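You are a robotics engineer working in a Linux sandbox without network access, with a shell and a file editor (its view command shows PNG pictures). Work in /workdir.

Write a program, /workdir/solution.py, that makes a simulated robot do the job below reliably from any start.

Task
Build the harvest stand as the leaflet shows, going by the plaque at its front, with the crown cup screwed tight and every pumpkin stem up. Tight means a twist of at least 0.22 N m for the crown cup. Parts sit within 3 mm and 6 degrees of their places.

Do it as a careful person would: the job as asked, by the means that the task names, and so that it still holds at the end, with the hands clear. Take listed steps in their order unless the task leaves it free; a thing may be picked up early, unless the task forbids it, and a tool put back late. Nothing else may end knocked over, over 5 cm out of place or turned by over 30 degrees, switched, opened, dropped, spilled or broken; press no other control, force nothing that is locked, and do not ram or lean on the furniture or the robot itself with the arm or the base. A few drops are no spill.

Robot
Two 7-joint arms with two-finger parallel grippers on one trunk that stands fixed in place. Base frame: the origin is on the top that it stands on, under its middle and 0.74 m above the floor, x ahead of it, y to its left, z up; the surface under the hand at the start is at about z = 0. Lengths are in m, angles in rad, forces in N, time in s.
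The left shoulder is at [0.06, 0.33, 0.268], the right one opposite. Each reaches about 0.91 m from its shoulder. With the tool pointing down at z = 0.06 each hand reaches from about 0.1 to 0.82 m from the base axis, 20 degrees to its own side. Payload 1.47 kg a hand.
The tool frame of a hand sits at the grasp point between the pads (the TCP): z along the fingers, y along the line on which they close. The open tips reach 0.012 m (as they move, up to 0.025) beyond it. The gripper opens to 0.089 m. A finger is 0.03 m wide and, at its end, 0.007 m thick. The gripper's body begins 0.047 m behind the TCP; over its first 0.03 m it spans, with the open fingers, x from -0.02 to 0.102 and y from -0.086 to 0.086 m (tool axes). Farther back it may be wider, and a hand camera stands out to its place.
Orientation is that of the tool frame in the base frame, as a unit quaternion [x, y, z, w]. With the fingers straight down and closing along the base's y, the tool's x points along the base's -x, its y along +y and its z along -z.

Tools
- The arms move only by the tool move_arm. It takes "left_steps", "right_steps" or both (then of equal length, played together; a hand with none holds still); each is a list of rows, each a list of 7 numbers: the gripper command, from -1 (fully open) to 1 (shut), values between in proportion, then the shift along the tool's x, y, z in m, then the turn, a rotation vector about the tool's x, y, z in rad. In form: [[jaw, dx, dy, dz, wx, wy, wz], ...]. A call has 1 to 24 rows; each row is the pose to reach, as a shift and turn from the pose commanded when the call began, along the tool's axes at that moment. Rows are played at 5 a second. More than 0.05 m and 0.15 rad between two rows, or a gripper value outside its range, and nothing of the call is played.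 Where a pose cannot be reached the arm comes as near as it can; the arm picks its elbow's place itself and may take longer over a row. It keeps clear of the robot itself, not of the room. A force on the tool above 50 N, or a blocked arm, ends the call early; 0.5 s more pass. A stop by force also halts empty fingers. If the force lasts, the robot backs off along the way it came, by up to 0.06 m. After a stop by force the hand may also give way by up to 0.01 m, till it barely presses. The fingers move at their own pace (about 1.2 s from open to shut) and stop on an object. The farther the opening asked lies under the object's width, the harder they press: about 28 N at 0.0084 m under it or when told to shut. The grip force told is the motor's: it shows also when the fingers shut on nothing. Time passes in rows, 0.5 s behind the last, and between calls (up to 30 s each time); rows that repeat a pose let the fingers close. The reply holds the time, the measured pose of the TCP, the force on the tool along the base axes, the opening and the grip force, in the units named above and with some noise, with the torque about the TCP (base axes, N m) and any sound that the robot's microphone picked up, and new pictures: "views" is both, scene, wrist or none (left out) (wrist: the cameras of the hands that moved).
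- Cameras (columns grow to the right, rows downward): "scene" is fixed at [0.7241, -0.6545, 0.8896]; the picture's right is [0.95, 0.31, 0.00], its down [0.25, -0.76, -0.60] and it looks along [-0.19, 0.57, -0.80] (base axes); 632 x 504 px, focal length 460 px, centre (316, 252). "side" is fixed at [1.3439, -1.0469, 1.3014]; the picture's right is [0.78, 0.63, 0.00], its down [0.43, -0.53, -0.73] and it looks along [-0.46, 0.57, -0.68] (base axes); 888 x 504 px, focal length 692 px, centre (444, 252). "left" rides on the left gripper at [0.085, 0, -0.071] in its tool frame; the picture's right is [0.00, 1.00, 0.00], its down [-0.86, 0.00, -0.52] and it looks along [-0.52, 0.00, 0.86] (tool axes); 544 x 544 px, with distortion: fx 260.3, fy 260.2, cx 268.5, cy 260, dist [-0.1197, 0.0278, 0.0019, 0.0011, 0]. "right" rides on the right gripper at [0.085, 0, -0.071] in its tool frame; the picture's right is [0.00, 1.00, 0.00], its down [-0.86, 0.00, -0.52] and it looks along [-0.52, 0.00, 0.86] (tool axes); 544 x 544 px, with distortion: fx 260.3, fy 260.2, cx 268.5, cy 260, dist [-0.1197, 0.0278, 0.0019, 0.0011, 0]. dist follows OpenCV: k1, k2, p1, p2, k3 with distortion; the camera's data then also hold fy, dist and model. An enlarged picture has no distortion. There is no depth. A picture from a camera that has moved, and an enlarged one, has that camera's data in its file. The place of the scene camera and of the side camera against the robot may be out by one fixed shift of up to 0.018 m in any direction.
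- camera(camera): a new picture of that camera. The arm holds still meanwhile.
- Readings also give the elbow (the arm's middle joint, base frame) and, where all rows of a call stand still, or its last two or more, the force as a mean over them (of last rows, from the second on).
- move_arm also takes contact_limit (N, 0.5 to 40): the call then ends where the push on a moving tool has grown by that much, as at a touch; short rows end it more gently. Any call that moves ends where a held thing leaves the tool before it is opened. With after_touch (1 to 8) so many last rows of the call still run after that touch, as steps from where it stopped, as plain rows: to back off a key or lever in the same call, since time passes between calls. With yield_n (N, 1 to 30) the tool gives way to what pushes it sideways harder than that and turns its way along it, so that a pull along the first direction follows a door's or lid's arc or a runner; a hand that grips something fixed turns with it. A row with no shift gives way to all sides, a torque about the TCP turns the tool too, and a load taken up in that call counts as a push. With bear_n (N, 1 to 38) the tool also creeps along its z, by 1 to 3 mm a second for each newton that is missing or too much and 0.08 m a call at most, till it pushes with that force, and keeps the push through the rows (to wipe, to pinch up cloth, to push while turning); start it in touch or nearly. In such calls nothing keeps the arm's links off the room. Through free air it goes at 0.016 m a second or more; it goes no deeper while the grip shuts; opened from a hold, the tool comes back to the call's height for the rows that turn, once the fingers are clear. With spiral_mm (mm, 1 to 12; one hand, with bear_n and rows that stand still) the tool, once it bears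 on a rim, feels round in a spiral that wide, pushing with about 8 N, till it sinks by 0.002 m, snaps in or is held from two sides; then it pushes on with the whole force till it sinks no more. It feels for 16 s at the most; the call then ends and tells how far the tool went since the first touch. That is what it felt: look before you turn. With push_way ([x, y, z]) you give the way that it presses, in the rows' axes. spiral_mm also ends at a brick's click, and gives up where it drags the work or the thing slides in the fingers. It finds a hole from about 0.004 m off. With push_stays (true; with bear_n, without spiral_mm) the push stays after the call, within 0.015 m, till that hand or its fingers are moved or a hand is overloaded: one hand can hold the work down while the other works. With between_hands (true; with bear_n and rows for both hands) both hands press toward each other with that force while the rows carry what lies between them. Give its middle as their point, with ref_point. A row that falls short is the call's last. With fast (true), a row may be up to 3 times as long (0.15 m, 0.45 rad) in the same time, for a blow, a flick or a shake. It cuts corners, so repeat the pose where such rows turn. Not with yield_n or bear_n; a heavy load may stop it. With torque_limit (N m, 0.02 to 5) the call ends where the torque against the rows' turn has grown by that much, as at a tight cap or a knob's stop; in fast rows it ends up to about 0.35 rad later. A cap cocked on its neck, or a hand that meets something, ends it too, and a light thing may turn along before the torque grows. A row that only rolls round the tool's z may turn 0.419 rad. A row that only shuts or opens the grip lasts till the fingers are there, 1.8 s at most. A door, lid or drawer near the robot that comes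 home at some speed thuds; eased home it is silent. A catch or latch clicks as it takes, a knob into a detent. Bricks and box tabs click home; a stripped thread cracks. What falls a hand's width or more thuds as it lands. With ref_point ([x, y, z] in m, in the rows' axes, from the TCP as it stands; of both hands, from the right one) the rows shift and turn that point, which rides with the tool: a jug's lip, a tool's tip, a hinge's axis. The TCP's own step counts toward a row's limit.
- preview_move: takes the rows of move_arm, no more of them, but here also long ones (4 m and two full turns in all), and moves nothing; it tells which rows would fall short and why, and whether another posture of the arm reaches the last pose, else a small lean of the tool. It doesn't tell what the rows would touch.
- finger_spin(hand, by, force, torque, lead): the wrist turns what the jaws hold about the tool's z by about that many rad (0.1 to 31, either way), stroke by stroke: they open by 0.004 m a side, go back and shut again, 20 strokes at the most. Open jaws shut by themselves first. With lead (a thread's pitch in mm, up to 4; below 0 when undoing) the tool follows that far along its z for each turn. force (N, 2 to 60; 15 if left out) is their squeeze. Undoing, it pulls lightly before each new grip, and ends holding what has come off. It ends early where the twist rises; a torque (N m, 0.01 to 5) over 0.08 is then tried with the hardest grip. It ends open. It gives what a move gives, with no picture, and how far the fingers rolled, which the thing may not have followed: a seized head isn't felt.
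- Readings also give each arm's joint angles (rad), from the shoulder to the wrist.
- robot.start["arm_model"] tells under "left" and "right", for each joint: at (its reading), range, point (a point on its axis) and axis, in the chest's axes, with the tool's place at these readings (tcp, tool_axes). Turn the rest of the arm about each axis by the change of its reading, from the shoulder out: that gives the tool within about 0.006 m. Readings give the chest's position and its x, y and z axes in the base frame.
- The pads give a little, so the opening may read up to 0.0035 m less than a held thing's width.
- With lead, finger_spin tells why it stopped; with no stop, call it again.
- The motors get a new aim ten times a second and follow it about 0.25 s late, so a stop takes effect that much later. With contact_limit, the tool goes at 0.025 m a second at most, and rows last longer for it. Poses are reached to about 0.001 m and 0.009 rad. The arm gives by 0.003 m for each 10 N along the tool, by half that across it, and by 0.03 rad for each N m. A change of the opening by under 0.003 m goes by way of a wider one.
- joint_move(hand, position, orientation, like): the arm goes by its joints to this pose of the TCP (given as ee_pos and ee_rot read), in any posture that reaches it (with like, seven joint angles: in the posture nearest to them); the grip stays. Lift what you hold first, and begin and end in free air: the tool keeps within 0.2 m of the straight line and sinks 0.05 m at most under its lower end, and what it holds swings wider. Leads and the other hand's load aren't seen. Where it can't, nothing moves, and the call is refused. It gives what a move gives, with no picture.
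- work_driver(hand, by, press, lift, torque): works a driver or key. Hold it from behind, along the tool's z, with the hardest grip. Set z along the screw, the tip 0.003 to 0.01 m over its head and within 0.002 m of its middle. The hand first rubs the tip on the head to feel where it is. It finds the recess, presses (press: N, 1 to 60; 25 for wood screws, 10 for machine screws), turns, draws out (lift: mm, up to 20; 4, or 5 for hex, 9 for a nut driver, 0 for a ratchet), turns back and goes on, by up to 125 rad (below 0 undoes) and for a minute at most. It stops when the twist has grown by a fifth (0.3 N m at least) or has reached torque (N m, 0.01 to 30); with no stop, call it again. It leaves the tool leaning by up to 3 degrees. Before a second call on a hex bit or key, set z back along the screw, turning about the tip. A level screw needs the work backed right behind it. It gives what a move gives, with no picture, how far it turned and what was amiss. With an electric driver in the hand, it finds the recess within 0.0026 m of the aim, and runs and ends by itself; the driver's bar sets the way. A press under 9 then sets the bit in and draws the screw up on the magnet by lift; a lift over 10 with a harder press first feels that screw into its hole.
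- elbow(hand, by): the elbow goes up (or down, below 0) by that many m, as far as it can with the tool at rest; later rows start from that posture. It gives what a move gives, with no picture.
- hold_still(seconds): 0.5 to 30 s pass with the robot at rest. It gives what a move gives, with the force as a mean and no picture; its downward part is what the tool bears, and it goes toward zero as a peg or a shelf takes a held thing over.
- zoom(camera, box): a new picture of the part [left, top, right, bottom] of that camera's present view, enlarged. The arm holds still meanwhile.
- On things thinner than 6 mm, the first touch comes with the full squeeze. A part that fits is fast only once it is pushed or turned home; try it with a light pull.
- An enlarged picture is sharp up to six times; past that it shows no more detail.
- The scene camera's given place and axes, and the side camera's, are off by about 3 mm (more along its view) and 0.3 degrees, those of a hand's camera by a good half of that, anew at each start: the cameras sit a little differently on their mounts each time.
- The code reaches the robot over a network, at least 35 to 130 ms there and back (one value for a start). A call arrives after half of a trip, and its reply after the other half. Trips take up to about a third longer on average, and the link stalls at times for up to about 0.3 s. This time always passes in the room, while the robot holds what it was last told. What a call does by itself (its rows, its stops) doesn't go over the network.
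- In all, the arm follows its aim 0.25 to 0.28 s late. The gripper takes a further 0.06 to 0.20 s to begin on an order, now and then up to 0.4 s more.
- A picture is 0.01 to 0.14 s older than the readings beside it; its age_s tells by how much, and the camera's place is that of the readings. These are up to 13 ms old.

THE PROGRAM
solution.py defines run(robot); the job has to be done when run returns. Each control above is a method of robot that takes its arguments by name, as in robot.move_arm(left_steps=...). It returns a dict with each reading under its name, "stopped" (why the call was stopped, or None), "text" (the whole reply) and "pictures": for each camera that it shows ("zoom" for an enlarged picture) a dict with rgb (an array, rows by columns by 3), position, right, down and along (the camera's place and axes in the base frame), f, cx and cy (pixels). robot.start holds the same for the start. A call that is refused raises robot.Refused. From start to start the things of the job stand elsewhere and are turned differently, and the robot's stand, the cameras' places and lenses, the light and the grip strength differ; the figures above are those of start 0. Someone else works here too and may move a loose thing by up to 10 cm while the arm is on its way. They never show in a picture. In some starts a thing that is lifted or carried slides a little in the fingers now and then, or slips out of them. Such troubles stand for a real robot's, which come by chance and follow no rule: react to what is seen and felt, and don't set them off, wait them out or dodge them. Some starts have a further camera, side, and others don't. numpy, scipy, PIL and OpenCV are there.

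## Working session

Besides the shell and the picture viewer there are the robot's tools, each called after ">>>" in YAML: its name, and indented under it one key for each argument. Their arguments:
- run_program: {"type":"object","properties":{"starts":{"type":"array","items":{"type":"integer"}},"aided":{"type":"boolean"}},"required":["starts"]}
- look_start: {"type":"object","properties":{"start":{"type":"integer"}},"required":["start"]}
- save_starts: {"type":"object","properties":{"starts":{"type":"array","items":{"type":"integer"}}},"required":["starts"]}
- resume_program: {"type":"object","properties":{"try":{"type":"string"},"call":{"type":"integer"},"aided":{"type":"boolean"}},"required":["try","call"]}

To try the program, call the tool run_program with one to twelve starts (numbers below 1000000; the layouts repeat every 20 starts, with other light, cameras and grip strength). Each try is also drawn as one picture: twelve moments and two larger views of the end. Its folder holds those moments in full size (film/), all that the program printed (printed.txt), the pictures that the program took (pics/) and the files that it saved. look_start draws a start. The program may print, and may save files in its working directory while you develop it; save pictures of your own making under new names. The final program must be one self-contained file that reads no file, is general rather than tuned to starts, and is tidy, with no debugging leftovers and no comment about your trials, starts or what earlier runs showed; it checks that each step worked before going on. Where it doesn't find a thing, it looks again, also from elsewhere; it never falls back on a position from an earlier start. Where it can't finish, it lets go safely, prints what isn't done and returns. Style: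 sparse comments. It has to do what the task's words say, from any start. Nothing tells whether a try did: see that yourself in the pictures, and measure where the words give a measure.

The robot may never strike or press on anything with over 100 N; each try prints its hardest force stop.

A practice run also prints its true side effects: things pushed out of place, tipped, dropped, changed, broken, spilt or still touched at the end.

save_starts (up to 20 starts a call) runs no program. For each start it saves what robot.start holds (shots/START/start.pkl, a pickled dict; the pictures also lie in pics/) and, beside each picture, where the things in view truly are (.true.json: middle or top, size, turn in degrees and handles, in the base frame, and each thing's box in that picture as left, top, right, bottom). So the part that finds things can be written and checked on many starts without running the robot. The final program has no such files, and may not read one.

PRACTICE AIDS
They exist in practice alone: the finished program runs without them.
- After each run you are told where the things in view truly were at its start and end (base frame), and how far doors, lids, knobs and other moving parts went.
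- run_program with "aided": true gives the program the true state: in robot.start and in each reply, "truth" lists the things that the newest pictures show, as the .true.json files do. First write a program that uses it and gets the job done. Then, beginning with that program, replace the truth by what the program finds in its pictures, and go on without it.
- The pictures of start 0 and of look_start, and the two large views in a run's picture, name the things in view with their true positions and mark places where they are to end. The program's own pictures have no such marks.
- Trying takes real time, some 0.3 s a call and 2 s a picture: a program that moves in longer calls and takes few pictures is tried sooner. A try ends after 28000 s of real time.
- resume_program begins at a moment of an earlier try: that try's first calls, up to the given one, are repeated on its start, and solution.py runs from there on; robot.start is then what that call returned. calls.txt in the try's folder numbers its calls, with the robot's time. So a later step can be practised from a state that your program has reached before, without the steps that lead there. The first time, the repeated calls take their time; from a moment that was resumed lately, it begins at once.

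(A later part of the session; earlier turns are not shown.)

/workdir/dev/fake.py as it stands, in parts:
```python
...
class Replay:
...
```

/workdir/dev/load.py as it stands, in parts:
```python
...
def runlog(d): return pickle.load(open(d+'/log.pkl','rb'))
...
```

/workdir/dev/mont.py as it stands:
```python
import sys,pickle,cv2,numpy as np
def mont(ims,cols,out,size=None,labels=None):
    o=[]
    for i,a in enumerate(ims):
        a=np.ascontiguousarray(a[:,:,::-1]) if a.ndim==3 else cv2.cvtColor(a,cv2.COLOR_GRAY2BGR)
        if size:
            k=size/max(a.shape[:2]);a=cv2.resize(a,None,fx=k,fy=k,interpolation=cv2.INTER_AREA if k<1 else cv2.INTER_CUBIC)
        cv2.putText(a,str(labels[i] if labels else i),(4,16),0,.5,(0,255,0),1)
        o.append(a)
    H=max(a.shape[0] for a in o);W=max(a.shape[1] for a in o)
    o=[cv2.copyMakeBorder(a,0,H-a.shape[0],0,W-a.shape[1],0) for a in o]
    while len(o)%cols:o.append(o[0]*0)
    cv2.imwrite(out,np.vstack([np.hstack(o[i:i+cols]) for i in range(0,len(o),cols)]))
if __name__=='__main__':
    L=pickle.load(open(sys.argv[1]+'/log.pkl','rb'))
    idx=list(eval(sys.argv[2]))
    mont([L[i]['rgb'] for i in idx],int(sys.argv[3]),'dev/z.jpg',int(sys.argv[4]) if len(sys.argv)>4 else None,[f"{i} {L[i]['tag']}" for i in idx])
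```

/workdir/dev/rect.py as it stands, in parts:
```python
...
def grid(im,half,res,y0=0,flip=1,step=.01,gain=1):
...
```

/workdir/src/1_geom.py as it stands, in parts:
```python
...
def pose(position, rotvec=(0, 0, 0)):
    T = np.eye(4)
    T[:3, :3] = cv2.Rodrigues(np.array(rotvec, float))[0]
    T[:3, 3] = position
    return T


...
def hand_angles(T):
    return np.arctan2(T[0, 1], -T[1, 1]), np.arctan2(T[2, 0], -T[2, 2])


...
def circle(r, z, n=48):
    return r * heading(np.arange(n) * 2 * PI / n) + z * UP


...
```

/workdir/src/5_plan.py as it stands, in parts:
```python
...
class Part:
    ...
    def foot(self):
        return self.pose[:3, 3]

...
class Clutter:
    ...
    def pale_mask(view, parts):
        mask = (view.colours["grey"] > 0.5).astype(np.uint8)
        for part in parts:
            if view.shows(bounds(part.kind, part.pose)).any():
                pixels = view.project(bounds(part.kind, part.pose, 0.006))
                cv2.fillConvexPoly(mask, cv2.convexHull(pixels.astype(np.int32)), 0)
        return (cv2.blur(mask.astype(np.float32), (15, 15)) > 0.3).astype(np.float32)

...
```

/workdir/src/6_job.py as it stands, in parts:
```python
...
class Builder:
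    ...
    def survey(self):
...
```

```bash
cd /workdir && cat src/6_job.py; cat dev/mk.sh dev/hook.py dev/load.py dev/ed.py dev/fake.py
```

```text
# ---------------------------------------------------------------- the job

MOUNT_SPREAD = np.array([0.003, 0.003, 0.004, 0.004, 0.004, 0.004])
WIDE_SEARCH = (0.006, 0.004, 0.003, 0.002, 0.001, 0.001)


def dbg(*a):  #DBG
    print(len(globals().get("LOG", [])), *[np.round(x, 2).tolist() if isinstance(x, (np.ndarray, float)) else x for x in a])  #DBG
class Builder:
    def __init__(self, robot):
        self.robot = robot
        readings = dict(robot.start)
        self.arms = [Arm(robot, readings, name) for name in ("left", "right")]
        self.parts = []
        self.base = None
        self.clutter = None
        self.held = None
        self.in_hand = None

    # ---- moving

    def obstacles(self, without=None):
        robot = [(-0.03, 0.0, 0.07, 0.0, 0.2)] + [(*arm.shoulder[:2], 0.065, 0.0, 0.34) for arm in self.arms]
        return robot + [c for part in self.parts if part not in (without, self.held) for c in part.cylinders()]

    def make_room(self, arm, T):
        other = next(a for a in self.arms if a is not arm)
        crowded = min(norm((P[:3, 3] - other.shoulder)[:2]) for P in (T, arm.tool)) < 0.4
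        if crowded or other.side * other.bearing(other.tool[:3, 3]) < 0.5:
            other.park(PI / 2 if crowded else 0.55)

    def travel(self, arm, T):
        """Goes up, across and down to T, over whatever stands in the way."""
        self.make_room(arm, T)
        height = max(arm.tool[2, 3], T[2, 3])
        if self.clutter is None:
            height = max(height, HIGH)
        else:
            body = hand_points(arm.gap)
            if self.held:
                body = np.vstack([body, bounds(self.held.kind, self.in_hand)[::3], self.in_hand[:3, 3]])
            points = np.vstack([apply(P, body) for P in arm.crossing(arm.tool, T, 0.0)])
            tops = np.maximum(ceiling(points, self.obstacles(), 0.02), self.clutter.at(points))
            height = max(height, min((tops + 0.025 - points[:, 2]).max(), 0.36))
        arm.move(*arm.crossing(arm.tool, T, height)[:1], *arm.crossing(arm.tool, T, height), raised(T, height - T[2, 3]), T)

    @staticmethod
    def viewpoint(arm, target, yaw, height, standoff):
        """An easy pose with the camera about standoff from the target in the direction yaw."""
        def place(turn, extra, tilt):
            eye = [target[0], target[1], height] + (standoff + extra) * heading(yaw + turn)
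            return hand_pose(eye, yaw + turn, tilt) @ pose(-arm.camera[:3, 3])

        def cost(option):
            turn, extra, tilt = option
            return 3 * arm.strain(place(*option)) + abs(turn) + 5 * abs(extra) + tilt

        return place(*min(product(np.arange(-12, 13) * 0.25, (-0.04, 0, 0.05, 0.1, 0.15), (0, 0.2, 0.4)), key=cost))

    # ---- looking

    def calibrate(self, arm):
        """Measures the hand camera's seat and colour cast, and the base, from three sides of the base."""
        views, wide = [], []
        for turn, standoff in ((1.9, 0.06), (0.0, 0.12), (-1.9, 0.09)):
            yaw = arm.bearing(self.base.foot) - arm.side * turn
            self.travel(arm, self.viewpoint(arm, self.base.foot, yaw, 0.38, standoff))
            wide.append(arm.look())
            views.append(arm.look(apply(self.base.pose, lathe((0.125, 0.02), (0.015, 0.21)))))
        score, guess = find_rings(views[1], BASE, self.base.foot, 0.03, 0.0)
        results = []
        for third in range(3):
            for view in views:
                view.mount = np.eye(4)
            T, match = fit(views, BASE, guess @ upright(0, 0, 0, third * 2 * PI / 3), on_table(BASE), WIDE_SEARCH, MOUNT_SPREAD)
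            results.append((match, T, views[0].mount))
        match, self.base.pose, arm.mount = max(results, key=lambda result: result[0])
        plate = apply(self.base.pose, circle(0.04, BASE_TOP))
        logs = np.log(np.median([view.sample(view.project(plate)) for view in views], (0, 1)) + 8)
        arm.cast = -np.diff(logs)
        for view in wide:
            view.mount, view.cast = arm.mount, arm.cast
        dbg("calib", arm.name, score, np.array([r[0] for r in results]), self.base.foot * 1000, np.degrees(yaw_of(self.base.pose)), arm.mount[:3, 3] * 1000, turn_of(arm.mount) * 1000)  #DBG
        return wide

    def register(self, views, centre, reach):
        """Adds the parts that the pictures show and that are still missing."""
        missing = {kind: n - sum(p.kind is kind for p in self.parts) for kind, n in KIT.items()}
        found = [(score + (kind is DECK), kind, T) for kind in KIT if missing[kind]
                 for score, T in find_upright(views, kind, centre, reach) if score > 0.55]
        for score, kind, T in sorted(found, key=lambda f: -f[0]):
            free = all(norm((T[:3, 3] - p.foot)[:2]) > 0.8 * (kind.radius + p.kind.radius) for p in self.parts)
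            if missing[kind] and free:
                missing[kind] -= 1
                self.parts.append(Part(kind, T))

    def survey(self):
        views = [arm.lens for arm in self.arms] + [View(self.robot.start["pictures"]["scene"])]
        score, T = max((find_rings(view, BASE, [0.45, 0.0], 0.45, 0.0) for view in views), key=lambda f: f[0])
        self.base = Part(BASE, T)
        self.parts.append(self.base)
        wide = []
        for arm in self.arms:
            if arm.tool[2, 3] < HIGH:
                arm.move(raised(arm.tool, HIGH - arm.tool[2, 3]))
        for arm in self.arms:
            wide += self.calibrate(arm)
            front = yaw_of(self.base.pose)
            target = self.base.foot + 0.31 * heading(front + arm.side * PI / 2)
            views = []
            for turn in (-1.0, 0.3):
                self.travel(arm, self.viewpoint(arm, target, front + arm.side * turn, 0.45, 0.1))
                wide.append(arm.look())
                views.append(arm.look(target + circle(0.22, 0.05)))
            self.register(views, target, 0.27)
        self.clutter = Clutter(wide, self.parts)
        dbg("parts", len(self.parts))  #DBG

    def look_at(self, arm, part, margin=0.01, also=()):
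        view = arm.look(np.vstack([bounds(part.kind, part.pose, margin), *also]))
        self.hide_others(view, part)
        return view

    def hide_others(self, view, part):
        view.hiders = []
        for other in self.parts:
            if other is self.held:
                other.pose = view.tool @ self.in_hand
            if other is not part:
                view.hiders += [(x, y, r + 0.001, low + 0.004, high) for x, y, r, low, high in other.cylinders()
                                if high > part.foot[2] + 0.008]

    def shift(self, part, T):
        """Notes a new pose for a part and for all that it carries."""
        change = T @ inverse(part.pose)
        part.pose = T
        for other in self.parts:
            if other.support is part:
                self.shift(other, change @ other.pose)

    def measure_held(self, view):
        kind = self.held.kind
        view.hiders = []
        freedoms = [[0.004, 0, 0, 0, 0, 0], [0, 0.001, 0, 0, 0, 0], [0, 0, 0.004, 0, 0, 0]]
        if kind not in (WHITE, ORANGE):
            freedoms.append([-0.1 * kind.pinch, 0, 0, 0, 0.1, 0])
        T, match = fit([view], kind, view.tool @ self.in_hand, freedoms, (0.004, 0.003, 0.002, 0.001, 0.001, 0.0006))
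        change = inverse(view.tool @ self.in_hand) @ T
        dbg("   held", change[:3, 3] * 1000, np.degrees(turn_of(change)[1]), match)  #DBG
        self.in_hand = inverse(view.tool) @ T

    # ---- choosing a grip

    def awkwardness(self, arm, T, body, cylinders, rise):
        points = apply(T, body)
        tight = max(0.0, 0.02 - clearance(points, cylinders)) / 0.008
        buried = np.clip((self.clutter.at(points) - points[:, 2]).max() / 0.02, 0, 3)
        strain = max(arm.strain(T), arm.strain(raised(T, rise)))
        return tight ** 2 + buried + 2 * strain + 20 * (strain > 1)

    def best_yaw(self, arm, part, T, tilt, spare, rise, liked):
        """The cost and the hand's yaw for holding the part where it stands at T."""
        kind, foot = part.kind, T[:3, 3]
        body = hand_points(kind.width + spare)
        cylinders = [c for c in self.obstacles(part) if c[4] > foot[2] + 0.012
                     and (norm(c[:2] - foot[:2]) > 0.01 or c[2] < 0.012)]
        yaws = yaw_of(T) + np.arange(0, 2 * PI, PI / 2 if kind.is_square else PI / 18)
        return min((self.awkwardness(arm, grip_pose(kind, foot, yaw, tilt), body, cylinders, rise)
                    + 0.1 * abs(wrap(yaw - liked)), yaw) for yaw in yaws)

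    def plan(self, part, target):
        options = []
        for arm, tilt in product(self.arms, part.kind.tilts):
            place_cost, place_yaw = self.best_yaw(arm, part, target, tilt, 0.012, 0.12, arm.bearing(target[:3, 3]))
            pick_cost, pick_yaw = self.best_yaw(arm, part, part.pose, tilt, 0.022, 0.12, arm.bearing(part.foot))
            cost = place_cost + pick_cost + 2 * abs(tilt) + norm((part.foot - arm.shoulder)[:2])
            options.append((cost, arm, tilt, pick_yaw, place_yaw))
        return min(options, key=lambda option: option[0])

    # ---- handling

    def pick(self, arm, part, yaw, tilt):
        kind = part.kind
        turn = yaw - yaw_of(part.pose)
        arm.opening = kind.width + 0.022
        hover = kind.height - kind.pinch + 0.028 + 0.012 * (kind is DECK)
        self.travel(arm, raised(grip_pose(kind, part.foot, yaw, tilt), hover + 0.07))
        far = self.look_at(arm, part, 0.03)
        found = find_upright([far], kind, part.foot, 0.015, part.foot[2], 1)
        if not found or found[0][0] < 0.45:
            raise Trouble(f"the {kind.name} is not where it was {found}")
        T = found[0][1]
        part.pose = upright(*T[:3, 3], yaw_of(part.pose) + wrap(yaw_of(T) - yaw_of(part.pose), PI / 2))
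        arm.move(raised(grip_pose(kind, part.foot, yaw, tilt), hover))
        near = self.look_at(arm, part)
        part.pose, match = fit([far, near], kind, part.pose, on_table(kind))
        dbg("  pick", part.foot * 1000, found[0][0], match, "free z", fit([far, near], kind, part.pose, np.eye(6)[:3] * .01)[0][2, 3] * 1000)  #DBG
        if kind.is_square:
            yaw = yaw_of(part.pose) + turn
        grip = grip_pose(kind, part.foot, yaw, tilt)
        arm.move(raised(grip, hover), grip, contact_limit=5)
        arm.set_opening(kind.width - 0.014)
        dbg("   gap", arm.gap * 1000, float(arm.read("finger_force")), (inverse(grip) @ arm.tool)[:3, 3] * 1000)  #DBG
        self.held, self.in_hand = part, inverse(arm.tool) @ upright(*part.foot, yaw)
        self.measure_held(self.look_at(arm, part))  #DBG
        arm.move(raised(arm.tool, 0.01), raised(arm.tool, 0.03))

    def place(self, arm, support, seat, yaw, entry):
        part, kind = self.held, self.held.kind
        turn = upright(0, 0, 0, yaw - yaw_of(support.pose))

        def aim(height):
            return raised(support.pose @ pose(seat) @ turn @ inverse(self.in_hand), height)

        self.travel(arm, aim(entry + (0.02 if kind.is_square else 0.07)))
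        view = self.look_at(arm, support, also=[bounds(kind, arm.tool @ self.in_hand, 0.01)])
        T, match = fit([view], support.kind, support.pose, on_table(support.kind))
        dbg("   support", (T - support.pose)[:2, 3] * 1000, np.degrees(yaw_of(inverse(support.pose) @ T)), match, len(outline(view, support.kind, T)[0]))  #DBG
        if match > 0.5 and len(outline(view, support.kind, T)[0]) > 60:
            self.shift(support, T)
        self.measure_held(view)
        arm.move(aim(entry + 0.008))
        self.measure_held(arm.look(bounds(kind, arm.tool @ self.in_hand, 0.012)))
        arm.settle(aim(entry + 0.004))
        end = 0.016 if kind is PLUG else -0.001
        if kind is PLUG:
            lowest = apply(aim(0), hand_points(arm.gap))[:, 2].min()
            end = support.foot[2] + POT.height + 0.001 - lowest
        if kind is CROWN:
            raise Trouble("crown")
        heights = np.r_[np.arange(entry + 0.002, max(entry - 0.004, end), -0.002), np.arange(entry - 0.02, end + 0.008, -0.02), end + 0.004, end + 0.002, end, end]
        stopped = arm.play([aim(h) for h in sorted(heights, reverse=True)], contact_limit=4)
        left = (arm.tool - aim(0))[:3, 3]
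        dbg("   down", stopped, left * 1000, arm.read("ft_force"))  #DBG
        if left[2] > end + 0.004:
            raise Trouble("not seated")
        arm.set_opening(kind.width + 0.012)
        self.held, part.support, part.pose = None, support, support.pose @ pose(seat)
        arm.move(raised(arm.tool, 0.02), raised(arm.tool, kind.height - kind.pinch + 0.06 + 0.06 * (kind is DECK)))
        view = self.look_at(arm, part, 0.02)
        T, match = fit([view], kind, part.pose, on_table(kind))
        dbg("   check", (T - part.pose)[:2, 3] * 1000, np.degrees(yaw_of(inverse(part.pose) @ T)), match)  #DBG
        if match > 0.4:
            part.pose = T

    def install(self, kind, support, seat, entry):
        """Sets one part of a kind at seat (in the support's frame); it meets the support entry above that."""
        part = min((p for p in self.parts if p.kind is kind and p.support is None),
                   key=lambda p: norm(p.foot - self.base.foot))
        cost, arm, tilt, pick_yaw, place_yaw = self.plan(part, support.pose @ pose(seat))
        dbg(kind.name, arm.name, cost, "tilt", tilt, np.degrees(wrap(np.array([pick_yaw, place_yaw]))))  #DBG
        self.pick(arm, part, pick_yaw, tilt)
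        self.place(arm, support, seat, place_yaw, entry)
        return part

    def build(self):
        def rings(kind):
            return [distance * heading(bearing) + foot * UP for bearing, distance, _, foot in kind.rings]

        def on_post(kind, z):
            return self.install(kind, self.base, z * UP, STUD_TOP - z)

        self.survey()
        pots = [self.install(POT, self.base, seat, RING_HEIGHT) for seat in rings(BASE)[1::2]]
        for pot in pots:
            self.install(PLUG, pot, POT_FLOOR * UP, POT.height - POT_FLOOR)
        for seat in rings(BASE)[::2]:
            self.install(WHITE, self.base, seat, RING_HEIGHT)
        on_post(LONG, BASE_TOP)
        deck = on_post(DECK, BASE_TOP + LONG.height)
        cups = [self.install(CUP, deck, seat, RING_HEIGHT) for seat in rings(DECK)[1::2]]
        for cup in cups:
            self.install(CANDLE, cup, CUP_FLOOR * UP, CUP.height - CUP_FLOOR)
        for seat in rings(DECK)[::2]:
            self.install(ORANGE, deck, seat, RING_HEIGHT)
        on_post(SHORT, 0.143)
        crown = on_post(CROWN, 0.193)
        self.install(ORANGE, crown, CROWN_FLOOR * UP, CROWN.height - CROWN_FLOOR)


def run(robot):
    Builder(robot).build()
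cd /workdir
if [ "$1" = final ]; then cat src/*.py | grep -v '#DBG' > solution.py; else cat src/*.py $@ dev/hook.py > solution.py; fi
python3 -c "import solution"


_run=run
def run(robot):
    import pickle,time,traceback
    log=[]
    def strip(r):
        r=dict(r);r['pictures']={c:{k:v for k,v in p.items() if k!='rgb'} for c,p in r.get('pictures',{}).items()};return r
    class W:
        start=robot.start;Refused=robot.Refused
        def __getattr__(s,n):
            def f(**k):
                try:r=getattr(robot,n)(**k)
                except robot.Refused as e:
                    log.append((n,k,str(e)));raise
                log.append((n,k,strip(r)));return r
            return f
    log.append(('start',{},strip(robot.start)))
    globals()['LOG']=log
    t=time.time();c=time.process_time()
    try:_run(W())
    except Exception: traceback.print_exc(file=__import__('sys').stdout)
    finally:
        pickle.dump(log,open('log.pkl','wb'));print('real %.0f cpu %.0f'%(time.time()-t,time.process_time()-c))
import glob,pickle,json,sys,os,time
sys.path.insert(0,'/workdir/dev')
from mont import mont
for _f in sorted(glob.glob('/workdir/src/[0-9]*.py')): exec(compile(open(_f).read(),_f,'exec'))
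def start(i): return pickle.load(open(f'/workdir/shots/{i}/start.pkl','rb'))
def truth(i):
    d={}
    for f in glob.glob(f'/workdir/shots/{i%20}/pics/*.true.json'):
        for t in json.load(open(f))['things']: d[(t['name'],tuple(t['centre']))]=t
    return list(d.values())
def runlog(d): return pickle.load(open(d+'/log.pkl','rb'))
def draw(im,view,kind,T,col=(0,0,255),k=1,r=4):
    p,n,b=outline(view,kind,T)
    for u in view.project(apply(T,p)): cv2.circle(im,tuple(np.round(((u+.5)*k-.5)*8).astype(int)),r,col,-1,cv2.LINE_AA,3)
    return im
def replies(d):
    L=runlog(d);files=sorted(glob.glob(d+'/pics/*.png'),key=lambda f:int(os.path.basename(f).split('_')[0]))
    nums=sorted({int(os.path.basename(f).split('_')[0]) for f in files});k=0
    for n,a,r in L:
        if isinstance(r,dict) and r['pictures']:
            for c,p in r['pictures'].items(): p['file']=f'{d}/pics/{nums[k]:03d}_{c}.png' if k<len(nums) else None
            k+=1
    return L
def fill(r):
    r=dict(r);r['pictures']={c:dict(p,rgb=np.ascontiguousarray(cv2.imread(p['file'])[:,:,::-1])) for c,p in r['pictures'].items()};return r
def views(d):
    s={};out=[]
    for i,(n,a,r) in enumerate(replies(d)):
        if not isinstance(r,dict):continue
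        s.update(r)
        if n in('zoom','camera'):
            h=a['camera'];p=list(fill(r)['pictures'].values())[0]
            v=View(p,None,pose(s[h+'_ee_pos'],Rotation.from_quat(s[h+'_ee_rot']).as_rotvec()),s[h+'_finger_gap']) if h in('left','right') else View(p)
            v.hand=h;v.call=i;v.zoom=n=='zoom';out.append(v)
    return out
NAMES={'thumb pot':POT,'thyme plug':PLUG,'baby pumpkin':WHITE,'long spacer':LONG,'short spacer':SHORT,'round deck':DECK,'candle cup':CUP,'beeswax candle':CANDLE,'stand base':BASE}
def parts(i):
    o=[(NAMES[t['name']],upright(*t['centre'][:2],t['foot_top_z'][0],np.radians(t['yaw']-90))) for t in truth(i)]
    D=[T for k,T in o if k is DECK][0]
    for k,x,y in((CANDLE,.505,.35),(ORANGE,.6,.135),(ORANGE,.6,.209),(ORANGE,.6,.282),(CROWN,.593,.363)): o.append((k,D@upright(x-.407,y-.225,0)))
    return o
def sview(s,c): return Arm(type('R',(),{'start':s}),s,c).lens if c in('left','right') else View(s['pictures'][c])
def sub(f,*pairs):
    f='/workdir/'+f;s=open(f).read()
    for a,b in zip(pairs[::2],pairs[1::2]):
        assert s.count(a)==1,(s.count(a),a)
        s=s.replace(a,b)
    open(f,'w').write(s)
def between(f,a,b,new):
    f='/workdir/'+f;s=open(f).read();assert s.count(a)==1,(s.count(a),a)
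    i=s.index(a);j=s.index(b,i+1) if b else len(s)
    open(f,'w').write(s[:i]+new+s[j:])
# replays a logged try offline
from load import *
class Diverged(BaseException): pass
class Replay:
    class Refused(Exception): pass
    def __init__(s,d,stop=None):
        s.L=replies(d);s.start=fill(s.L[0][2]);s.i=1;s.stop=stop or len(s.L)
        import load;load.LOG=s.log=[0]
    def __getattr__(s,n):
        def f(**k):
            if s.i>=s.stop or s.L[s.i][0]!=n: raise Diverged(s.i,n)
            r=s.L[s.i][2];s.i+=1;s.log.append(0)
            if isinstance(r,str): raise s.Refused(r)
            return fill(r)
        return f
```

```bash
cd /workdir && ls runs/007_start0 runs/007_start0/film; cat runs/007_start0/printed.txt; tail -12 runs/007_start0/calls.txt | cut -c1-250
```

```text
runs/007_start0:
calls.txt
film
film.png
log.pkl
pics
printed.txt
solution.py

runs/007_start0/film:
00_0s.png
01_19s.png
02_51s.png
03_69s.png
04_93s.png
05_114s.png
06_149s.png
07_179s.png
08_214s.png
09_256s.png
10_317s.png
11_360s.png
16 calib left 0.92 [0.73, 0.71, 0.72] [475.17, -45.16, 0.0] 0.21 [0.31, -0.12, -2.28] [-3.84, 0.41, -3.56]
36 calib right 0.95 [0.78, 0.67, 0.72] [475.08, -45.37, 0.0] 0.04 [-0.01, -3.03, 3.95] [-4.72, 1.8, 1.22]
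43 parts 21
43 thumb pot right 0.61 tilt 0.0 [30.0, 60.04]
47   pick [575.25, -271.91, 8.0] 0.96 0.81 free z 6.89
49    gap 51.0 27.9 [-1.37, -0.34, -0.4]
50    held [0.25, 0.58, -0.56] 0.14 0.85
53    support [0.32, 0.71] -0.02 0.79 281
53    held [-0.02, 0.06, -0.07] 0.01 0.72
55    held [0.38, -0.02, 0.25] -0.18 0.85
59    down None [0.54, 0.85, -0.48] [0.6, 0.9, 1.6]
62    check [1.04, 0.51] 0.0 0.89
62 thumb pot right 3.55 tilt 0.0 [-20.0, 40.02]
66   pick [581.59, -367.47, 8.0] 0.95 0.9 free z 7.06
68    gap 50.8 28.1 [-0.06, -0.48, 0.1]
69    held [-0.23, 0.74, -0.57] 0.36 0.89
72    support [0.12, 0.09] 0.11 0.73 648
72    held [0.32, 0.06, 0.1] -0.19 0.82
74    held [-0.08, -0.04, 0.02] 0.09 0.84
78    down None [0.13, -0.83, -0.36] [-0.7, 0.2, -0.2]
81    check [0.41, -0.92] 0.0 0.88
81 thumb pot right 3.63 tilt 0.0 [-10.0, -19.88]
85   pick [587.44, -461.95, 8.0] 0.94 0.97 free z 7.41
87    gap 49.7 27.9 [-0.28, -1.32, -1.1]
88    held [-0.64, 1.5, -0.63] 0.3 0.9
91    support [0.18, -0.55] -0.21 0.91 255
91    held [0.08, 0.09, -0.04] -0.08 0.81
93    held [0.04, -0.05, 0.09] -0.0 0.86
97    down None [-0.26, 0.52, -0.29] [0.3, 0.1, 0.4]
100    check [-0.37, 0.01] 0.0 0.85
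100 thyme plug right 1.06 tilt 0.17 [80.0, -50.09]
105   pick [485.32, -275.39, 8.0] 0.9 0.64 free z 9.84
107    gap 42.3 27.2 [0.04, 1.86, -0.17]
108    held [-0.41, 0.17, 1.33] -0.58 0.48
112    support [-0.27, -1.39] 0.0 0.83 151
112    held [-3.67, -2.71, -3.34] 1.91 0.38
114    held [-0.3, -0.36, -0.75] 0.41 0.46
118    down None [0.12, -0.94, 13.67] [-0.2, -0.5, 0.7]
121    check [0.0, 0.0] 0.0 0.0
121 thyme plug right 3.48 tilt 0.0 [-30.0, 39.91]
125   pick [493.81, -376.43, 8.0] 0.86 0.5 free z 9.66
127    gap 41.1 27.9 [-1.43, -1.06, 2.3]
128    held [-3.6, 0.47, -2.12] -2.28 0.53
131    support [-0.49, 0.04] -0.0 0.8 214
131    held [-4.74, 1.3, -2.1] 1.85 0.76
133    held [-0.53, -0.07, -0.77] 0.43 0.75
137    down None [0.33, -2.04, 11.52] [0.2, -0.3, -0.5]
140    check [0.0, 0.0] -0.0 0.0
140 thyme plug right 3.54 tilt 0.0 [-20.0, -20.09]
144   pick [498.55, -468.63, 8.0] 0.85 0.52 free z 10.06
146    gap 40.5 27.9 [0.63, -0.48, 0.9]
147    held [-3.31, 0.73, -0.28] -1.24 0.64
150    support [-0.34, 0.24] 0.0 0.83 215
150    held [0.95, 0.05, 2.77] 0.12 0.61
152    held [-0.03, -0.02, -0.19] -0.03 0.63
156    down None [-0.42, 0.02, 18.49] [-0.2, -0.2, -0.5]
159    check [0.0, 0.0] 0.0 0.0
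159 white pumpkin right 7.49 tilt -0.26 [40.0, -0.09]
163   pick [386.58, -282.27, 8.0] 0.73 0.51 free z 8.61
165    gap 52.0 28.4 [-0.1, -0.53, 2.2]
166    held [-0.31, 0.53, -0.44] -0.0 0.44
169    support [-0.08, 0.35] -0.06 0.8 122
169    held [-2.84, 0.81, -2.32] 0.0 0.39
171    held [-1.12, -0.3, -0.95] -0.0 0.43
175    down None [0.27, -0.57, -1.01] [-0.3, 0.0, -0.6]
178    check [3.41, -0.01] 0.0 0.46
178 white pumpkin right 7.28 tilt -0.26 [30.0, 119.85]
182   pick [392.77, -377.39, 8.0] 0.71 0.57 free z 7.42
184    gap 50.6 28.0 [1.8, -0.09, 0.03]
185    held [-0.24, 0.15, -1.26] -0.0 0.65
189    support [-1.09, 0.09] 0.16 0.89 143
189    held [-2.48, -0.51, -1.05] 0.0 0.47
191    held [1.15, 0.17, 0.54] -0.0 0.49
195    down None [1.31, 0.89, -1.67] [0.3, -0.5, -0.2]
198    check [0.18, 2.07] -0.0 0.56
198 white pumpkin right 7.71 tilt 0.0 [-20.0, -9.99]
203   pick [399.25, -474.07, 8.0] 0.66 0.48 free z 9.35
205    gap 51.3 28.0 [-0.82, 2.56, -0.6]
206    held [-0.32, -1.72, -2.11] -0.0 0.57
209    support [1.26, -0.35] -0.08 0.65 372
209    held [0.97, -0.23, 1.06] -0.0 0.54
211    held [-0.3, -0.0, -0.86] 0.0 0.5
215    down None [1.45, 0.8, -0.81] [0.3, -0.5, -0.1]
218    check [0.78, 1.07] 0.0 0.5
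218 long spacer left 8.48 tilt 0.65 [89.9, -90.07]
223   pick [347.21, 382.19, 8.0] 1.0 1.0 free z 6.0
225    gap 35.6 27.7 [-1.43, 1.45, 0.49]
226    held [-2.27, -1.92, -1.43] 1.3 0.98
Traceback (most recent call last):
  File "solution.py", line 1011, in run
    try:_run(W())
        ~~~~^^^^^
  File "solution.py", line 990, in run
    Builder(robot).build()
    ~~~~~~~~~~~~~~~~~~~~^^
  File "solution.py", line 977, in build
    on_post(LONG, BASE_TOP)
    ~~~~~~~^^^^^^^^^^^^^^^^
  File "solution.py", line 969, in on_post
    return self.install(kind, self.base, z * UP, STUD_TOP - z)
           ~~~~~~~~~~~~^^^^^^^^^^^^^^^^^^^^^^^^^^^^^^^^^^^^^^^
  File "solution.py", line 961, in install
    self.place(arm, support, seat, place_yaw, entry)
    ~~~~~~~~~~^^^^^^^^^^^^^^^^^^^^^^^^^^^^^^^^^^^^^^
  File "solution.py", line 923, in place
    self.travel(arm, aim(entry + (0.02 if kind.is_square else 0.07)))
    ~~~~~~~~~~~^^^^^^^^^^^^^^^^^^^^^^^^^^^^^^^^^^^^^^^^^^^^^^^^^^^^^^
  File "solution.py", line 753, in travel
    arm.move(*arm.crossing(arm.tool, T, height)[:1], *arm.crossing(arm.tool, T, height), raised(T, height - T[2, 3]), T)
    ~~~~~~~~^^^^^^^^^^^^^^^^^^^^^^^^^^^^^^^^^^^^^^^^^^^^^^^^^^^^^^^^^^^^^^^^^^^^^^^^^^^^^^^^^^^^^^^^^^^^^^^^^^^^^^^^^^^^
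  File "solution.py", line 596, in move
    raise Trouble(f"the {self.name} arm was stopped: {stopped}")
<run_path>.Trouble: the left arm was stopped: stopped in row 12 (left hand): the arm was blocked (upper arm on something outside); the commanded pose is now the measured one
real 285 cpu 16
216 340.1 s move_arm
217 340.3 s zoom
218 344.5 s move_arm
219 349.2 s move_arm
220 349.3 s zoom
221 350.6 s move_arm
222 350.8 s zoom
223 353.5 s move_arm
224 355.2 s move_arm
225 355.3 s zoom
226 356.6 s move_arm
227 360.4 s move_arm
```

View /workdir/runs/007_start0/film.png

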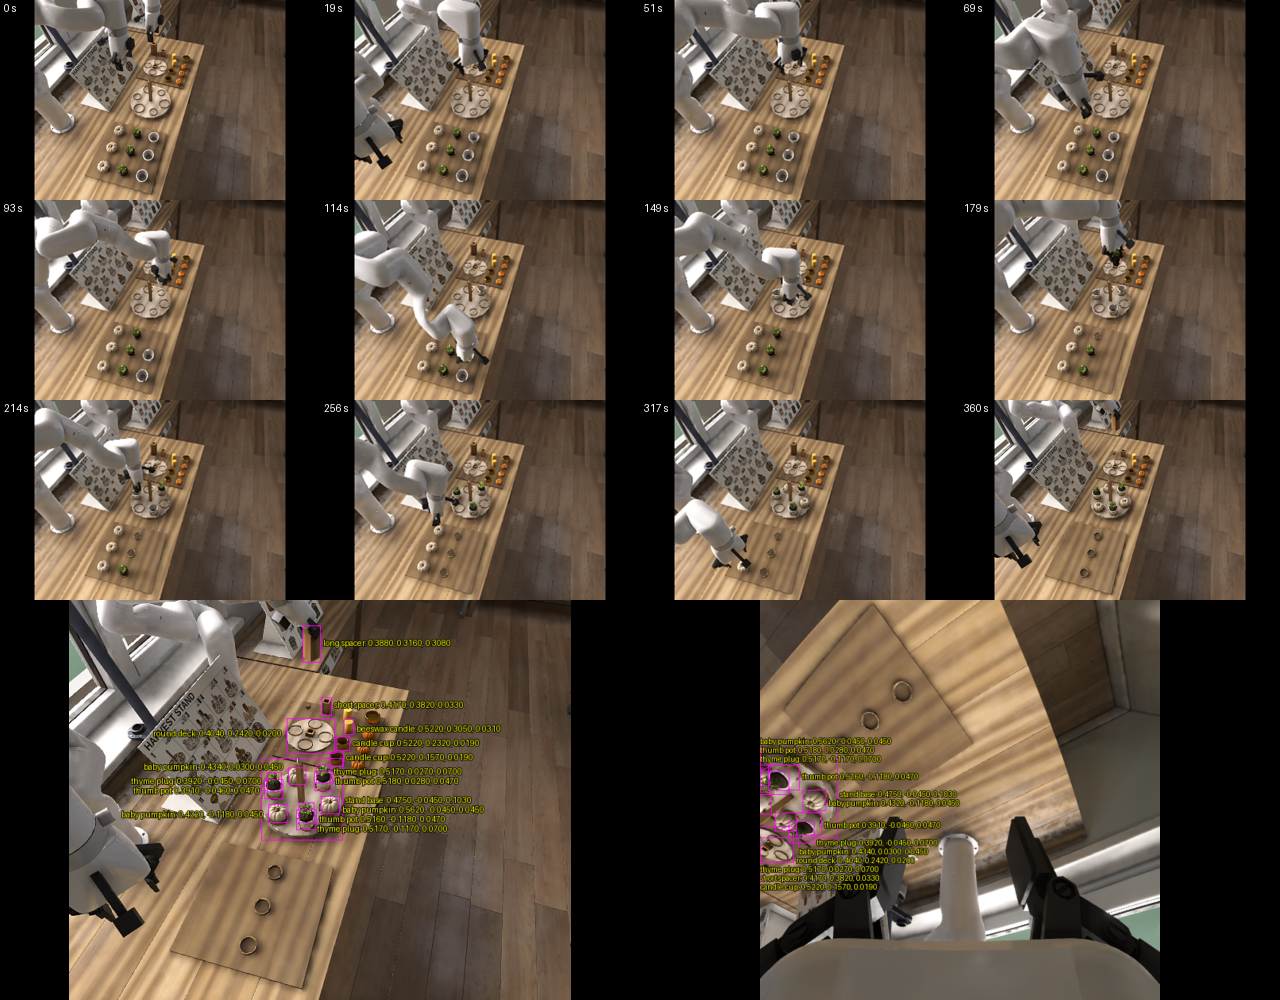

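```bash
cd /workdir/dev && cat > a.py <<'E'
from load import *
L=runlog('../runs/007_start0')
import pprint
m=L[0][2]['arm_model']
for h in m: 
    print(h)
    if isinstance(m[h],dict):
        for k,v in m[h].items(): print(' ',k,np.round(v,4).tolist() if not isinstance(v,str) else v)
for i,(n,a,r) in enumerate(L):
    if isinstance(r,dict) and 'left_elbow' in r and ('left_steps' in a or i==0):
        T=pose(r['left_ee_pos'],Rotation.from_quat(r['left_ee_rot']).as_rotvec())
        print(i,np.round(r['left_ee_pos'],2),np.round(hand_angles(T),2),np.round(r['left_joint angles'],2),np.round(r['left_elbow'],2))
el=np.array([r['right_elbow'] for n,a,r in L if isinstance(r,dict) and 'right_elbow' in r]);print(el.min(0),el.max(0))
E
python3 a.py
```

```text
left
  at [1.4266, -0.6845, -0.8694, 2.2487, -0.513, 1.4015, -2.3621]
  range [[-3.0543, 3.0543], [-2.0246, 2.0595], [-3.0543, 3.0543], [-0.0524, 3.159], [-3.0543, 3.0543], [-1.6581, 3.1067], [-3.0543, 3.0543]]
  point [[0.06, 0.33, 0.0], [0.06, 0.33, 0.0], [0.0334, 0.5133, 0.227], [0.0768, 0.4931, 0.2485], [0.352, 0.2751, 0.2575], [0.352, 0.2751, 0.2575], [0.4061, 0.2217, 0.1605]]
  axis [[0.0, 0.0, -1.0], [0.9896, 0.1437, 0.0], [0.0909, -0.6257, -0.7747], [0.5535, 0.6784, -0.483], [-0.7018, 0.6923, 0.1681], [0.7024, 0.7118, 0.0009], [-0.0009, -0.0004, 1.0]]Traceback (most recent call last):
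  File "/workdir/dev/a.py", line 8, in <module>
    for k,v in m[h].items(): print(' ',k,np.round(v,4).tolist() if not isinstance(v,str) else v)
                                         ~~~~~~~~^^^^^
    return _wrapfunc(a, 'round', decimals=decimals, out=out)
    return _wrapit(obj, method, *args, **kwds)
    result = getattr(arr, method)(*args, **kwds)
numpy._core._exceptions._UFuncOutputCastingError: Cannot cast ufunc 'multiply' output from dtype('float64') to dtype('bool') with casting rule 'same_kind'
```

View /workdir/start0/pics/000_side.png

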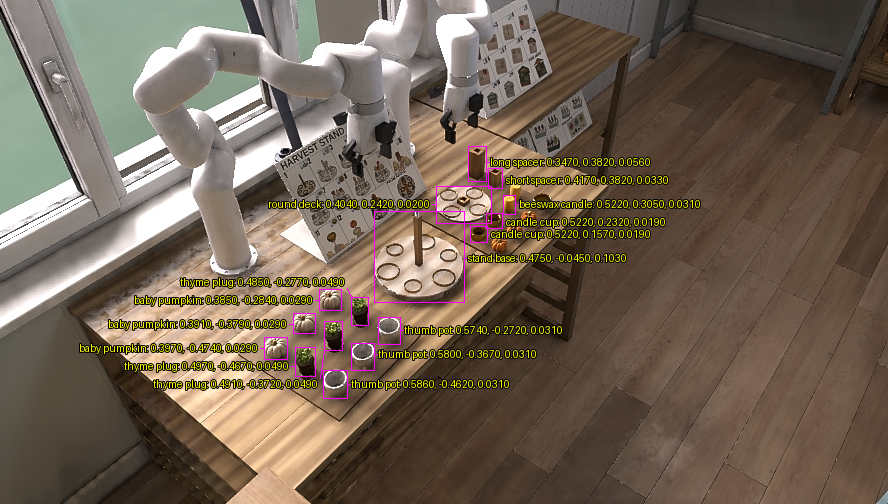

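```bash
cd /workdir/dev && cat > a.py <<'E'
from load import *
L=runlog('../runs/007_start0')
m=L[0][2]['arm_model']
for h in m: 
    print(h, m[h])
for i,(n,a,r) in enumerate(L):
    if isinstance(r,dict) and 'left_elbow' in r and ('left_steps' in a or i==0):
        T=pose(r['left_ee_pos'],Rotation.from_quat(r['left_ee_rot']).as_rotvec())
        print(i,np.round(r['left_ee_pos'],2),np.round(hand_angles(T),2),np.round(r['left_joint angles'],2),np.round(r['left_elbow'],2))
el=np.array([r['right_elbow'] for n,a,r in L if isinstance(r,dict) and 'right_elbow' in r]);print(el.min(0),el.max(0))
E
python3 a.py
```

```text
left {'at': [1.42663, -0.68452, -0.86935, 2.24868, -0.51295, 1.4015, -2.36213], 'range': [[-3.05433, 3.05433], [-2.02458, 2.05949], [-3.05433, 3.05433], [-0.05236, 3.15905], [-3.05433, 3.05433], [-1.65806, 3.10669], [-3.05433, 3.05433]], 'point': [[0.06, 0.33, 0.0], [0.06, 0.33, 0.0], [0.0334, 0.5133, 0.227], [0.0768, 0.4931, 0.2485], [0.352, 0.2751, 0.2575], [0.352, 0.2751, 0.2575], [0.4061, 0.2217, 0.1605]], 'axis': [[0.0, 0.0, -1.0], [0.9896, 0.1437, 0.0], [0.0909, -0.6257, -0.7747], [0.5535, 0.6784, -0.483], [-0.7018, 0.6923, 0.1681], [0.7024, 0.7118, 0.0009], [-0.0009, -0.0004, 1.0]], 'slides': [False, False, False, False, False, False, False], 'tcp': [0.4063, 0.2218, 0.0107], 'tool_axes': [[-1.0, -0.0007, -0.0009], [-0.0007, 1.0, 0.0004], [0.0009, 0.0004, -1.0]]}
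right {'at': [0.79744, -0.27489, -0.13736, 2.00154, -0.0377, 1.41232, -2.46999], 'range': [[-3.05433, 3.05433], [-2.02458, 2.05949], [-3.05433, 3.05433], [-0.05236, 3.15905], [-3.05433, 3.05433], [-1.65806, 3.10669], [-3.05433, 3.05433]], 'point': [[0.06, -0.33, 0.0], [0.06, -0.33, 0.0], [0.0044, -0.3869, 0.282], [0.0446, -0.3561, 0.2962], [0.3208, -0.1404, 0.3187], [0.3208, -0.1404, 0.3187], [0.3803, -0.0932, 0.2217]], 'axis': [[0.0, 0.0, 1.0], [-0.7156, 0.6985, 0.0], [-0.1896, -0.1942, 0.9625], [-0.6169, 0.7862, 0.0371], [0.7733, 0.6142, -0.1575], [-0.622, 0.783, -0.0001], [0.0002, 0.0, -1.0]], 'slides': [False, False, False, False, False, False, False], 'tcp': [0.3803, -0.0932, 0.0719], 'tool_axes': [[-1.0, 0.0003, -0.0002], [0.0003, 1.0, 0.0], [0.0002, 0.0, -1.0]]}
0 [0.41 0.22 0.28] [ 3.14 -0.  ] [ 1.43 -0.68 -0.87  2.25 -0.51  1.4  -2.36] [0.08 0.5  0.52]
1 [0.4  0.22 0.32] [ 3.14 -0.  ] [ 1.43 -0.67 -0.82  2.14 -0.47  1.5  -2.37] [0.08 0.49 0.52]
5 [ 0.5  -0.03  0.31] [-2.63  0.  ] [ 1.43  0.49 -1.02  1.39  0.41  1.48 -2.2 ] [0.12 0.18 0.52]
8 [ 0.5  -0.07  0.32] [-0.85 -0.  ] [ 1.45  0.73 -1.25  1.18  0.68  1.66 -0.48] [0.13 0.13 0.48]
9 [ 0.5  -0.07  0.31] [-0.73 -0.  ] [ 1.46  0.74 -1.25  1.21  0.7   1.64 -0.37] [0.13 0.13 0.47]
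12 [ 0.48 -0.04  0.32] [1.05 0.  ] [ 1.65  0.88 -1.63  1.35  0.89  1.75  1.26] [0.09 0.11 0.46]
13 [ 0.48 -0.04  0.31] [1.16 0.  ] [ 1.68  0.9  -1.64  1.4   0.91  1.73  1.36] [0.09 0.1  0.45]
16 [0.48 0.19 0.38] [-0.52 -0.  ] [ 1.99  0.4  -1.95  1.7   0.37  1.59 -0.5 ] [0.07 0.22 0.55]
17 [0.48 0.25 0.38] [-0.99 -0.01] [ 2.09  0.34 -2.13  1.76  0.28  1.57 -1.06] [0.06 0.24 0.55]
20 [0.49 0.27 0.38] [ 0.3 -0. ] [ 1.79  0.5  -2.01  1.73  0.45  1.64  0.05] [0.08 0.2  0.53]
23 [0.38 0.53 0.36] [0.55 0.  ] [ 1.67  0.47 -2.44  1.99  0.3   1.52 -0.29] [0.08 0.23 0.55]
219 [0.34 0.37 0.22] [1.57 0.65] [ 2.23  1.16 -2.08  2.66  0.32  1.16  1.26] [-0.06  0.1   0.41]
221 [0.35 0.38 0.15] [1.57 0.65] [ 2.2   1.08 -1.86  2.76  0.44  0.96  1.35] [-0.05  0.1   0.42]
223 [0.35 0.37 0.1 ] [1.57 0.65] [ 2.13  1.02 -1.69  2.78  0.52  0.84  1.4 ] [-0.02  0.09  0.43]
224 [0.35 0.37 0.1 ] [1.57 0.65] [ 2.13  1.02 -1.69  2.79  0.52  0.84  1.4 ] [-0.02  0.09  0.43]
226 [0.35 0.37 0.13] [1.57 0.65] [ 2.18  1.07 -1.8   2.76  0.48  0.93  1.36] [-0.04  0.09  0.42]
227 [0.38 0.31 0.36] [1.04 0.65] [ 2.4   1.11 -2.36  2.41  0.2   1.22  0.85] [-0.09  0.14  0.43]
[-0.0241 -0.4172  0.4383] [ 0.2496 -0.1761  0.5667]
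```

```bash
cd /workdir/dev && cat > a.py <<'E'
from fake import *
import load
R=Replay('../runs/007_start0')
load.LOG=R.log
keep={}
C=load.Clutter
class C2(C):
    def __init__(s,views,parts):
        keep['v']=views;t=time.time();C.__init__(s,views,parts);print(time.time()-t)
load.Clutter=C2
b=load.Builder(R);b.survey()
h=b.clutter.heights
im=cv2.applyColorMap((h/0.3*255).astype(np.uint8),cv2.COLORMAP_JET);im=cv2.resize(im,None,fx=4,fy=4,interpolation=cv2.INTER_NEAREST)
for p in b.parts:
    c=((p.foot[:2]-b.clutter.grid[0,0,:2])/0.01*4+2).astype(int);cv2.circle(im,tuple(c.tolist()),int(p.kind.radius*400),(255,255,255),1)
ims=[im[::-1].copy()]
for v in keep['v']:
    m=C.pale_mask(v,b.parts);o=v.rgb[:,:,::-1].copy();o[...,2]=np.clip(o[...,2]+90*m,0,255);ims.append(o.astype(np.uint8))
mont(ims,4,'z.jpg',400)
L=runlog('../runs/007_start0')
print([round(r['right_joint angles'][2],1) for n,a,r in L[::6] if 'right_elbow' in r])
E
python3 a.py; cat mont.py
```

```text
16 calib left 0.92 [0.73, 0.71, 0.72] [475.17, -45.16, 0.0] 0.21 [0.31, -0.12, -2.28] [-3.84, 0.41, -3.56]
36 calib right 0.95 [0.78, 0.67, 0.72] [475.08, -45.37, 0.0] 0.04 [-0.01, -3.03, 3.95] [-4.72, 1.8, 1.22]
2.4402191638946533
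43 parts 21
[-0.1, -0.3, -0.1, -0.4, -0.4, -0.2, -0.5, -0.1, -0.1, -0.4, -0.8, -0.3, -0.7, -0.3, -0.8, -0.5, -0.5, -0.4, -0.7, -0.3, -0.3, -0.5, -1.1, -0.3]
import sys,pickle,cv2,numpy as np
def mont(ims,cols,out,size=None,labels=None):
    o=[]
    for i,a in enumerate(ims):
        a=np.ascontiguousarray(a[:,:,::-1]) if a.ndim==3 else cv2.cvtColor(a,cv2.COLOR_GRAY2BGR)
        if size:
            k=size/max(a.shape[:2]);a=cv2.resize(a,None,fx=k,fy=k,interpolation=cv2.INTER_AREA if k<1 else cv2.INTER_CUBIC)
        cv2.putText(a,str(labels[i] if labels else i),(4,16),0,.5,(0,255,0),1)
        o.append(a)
    H=max(a.shape[0] for a in o);W=max(a.shape[1] for a in o)
    o=[cv2.copyMakeBorder(a,0,H-a.shape[0],0,W-a.shape[1],0) for a in o]
    while len(o)%cols:o.append(o[0]*0)
    cv2.imwrite(out,np.vstack([np.hstack(o[i:i+cols]) for i in range(0,len(o),cols)]))
if __name__=='__main__':
    L=pickle.load(open(sys.argv[1]+'/log.pkl','rb'))
    idx=list(eval(sys.argv[2]))
    mont([L[i]['rgb'] for i in idx],int(sys.argv[3]),'dev/z.jpg',int(sys.argv[4]) if len(sys.argv)>4 else None,[f"{i} {L[i]['tag']}" for i in idx])
```

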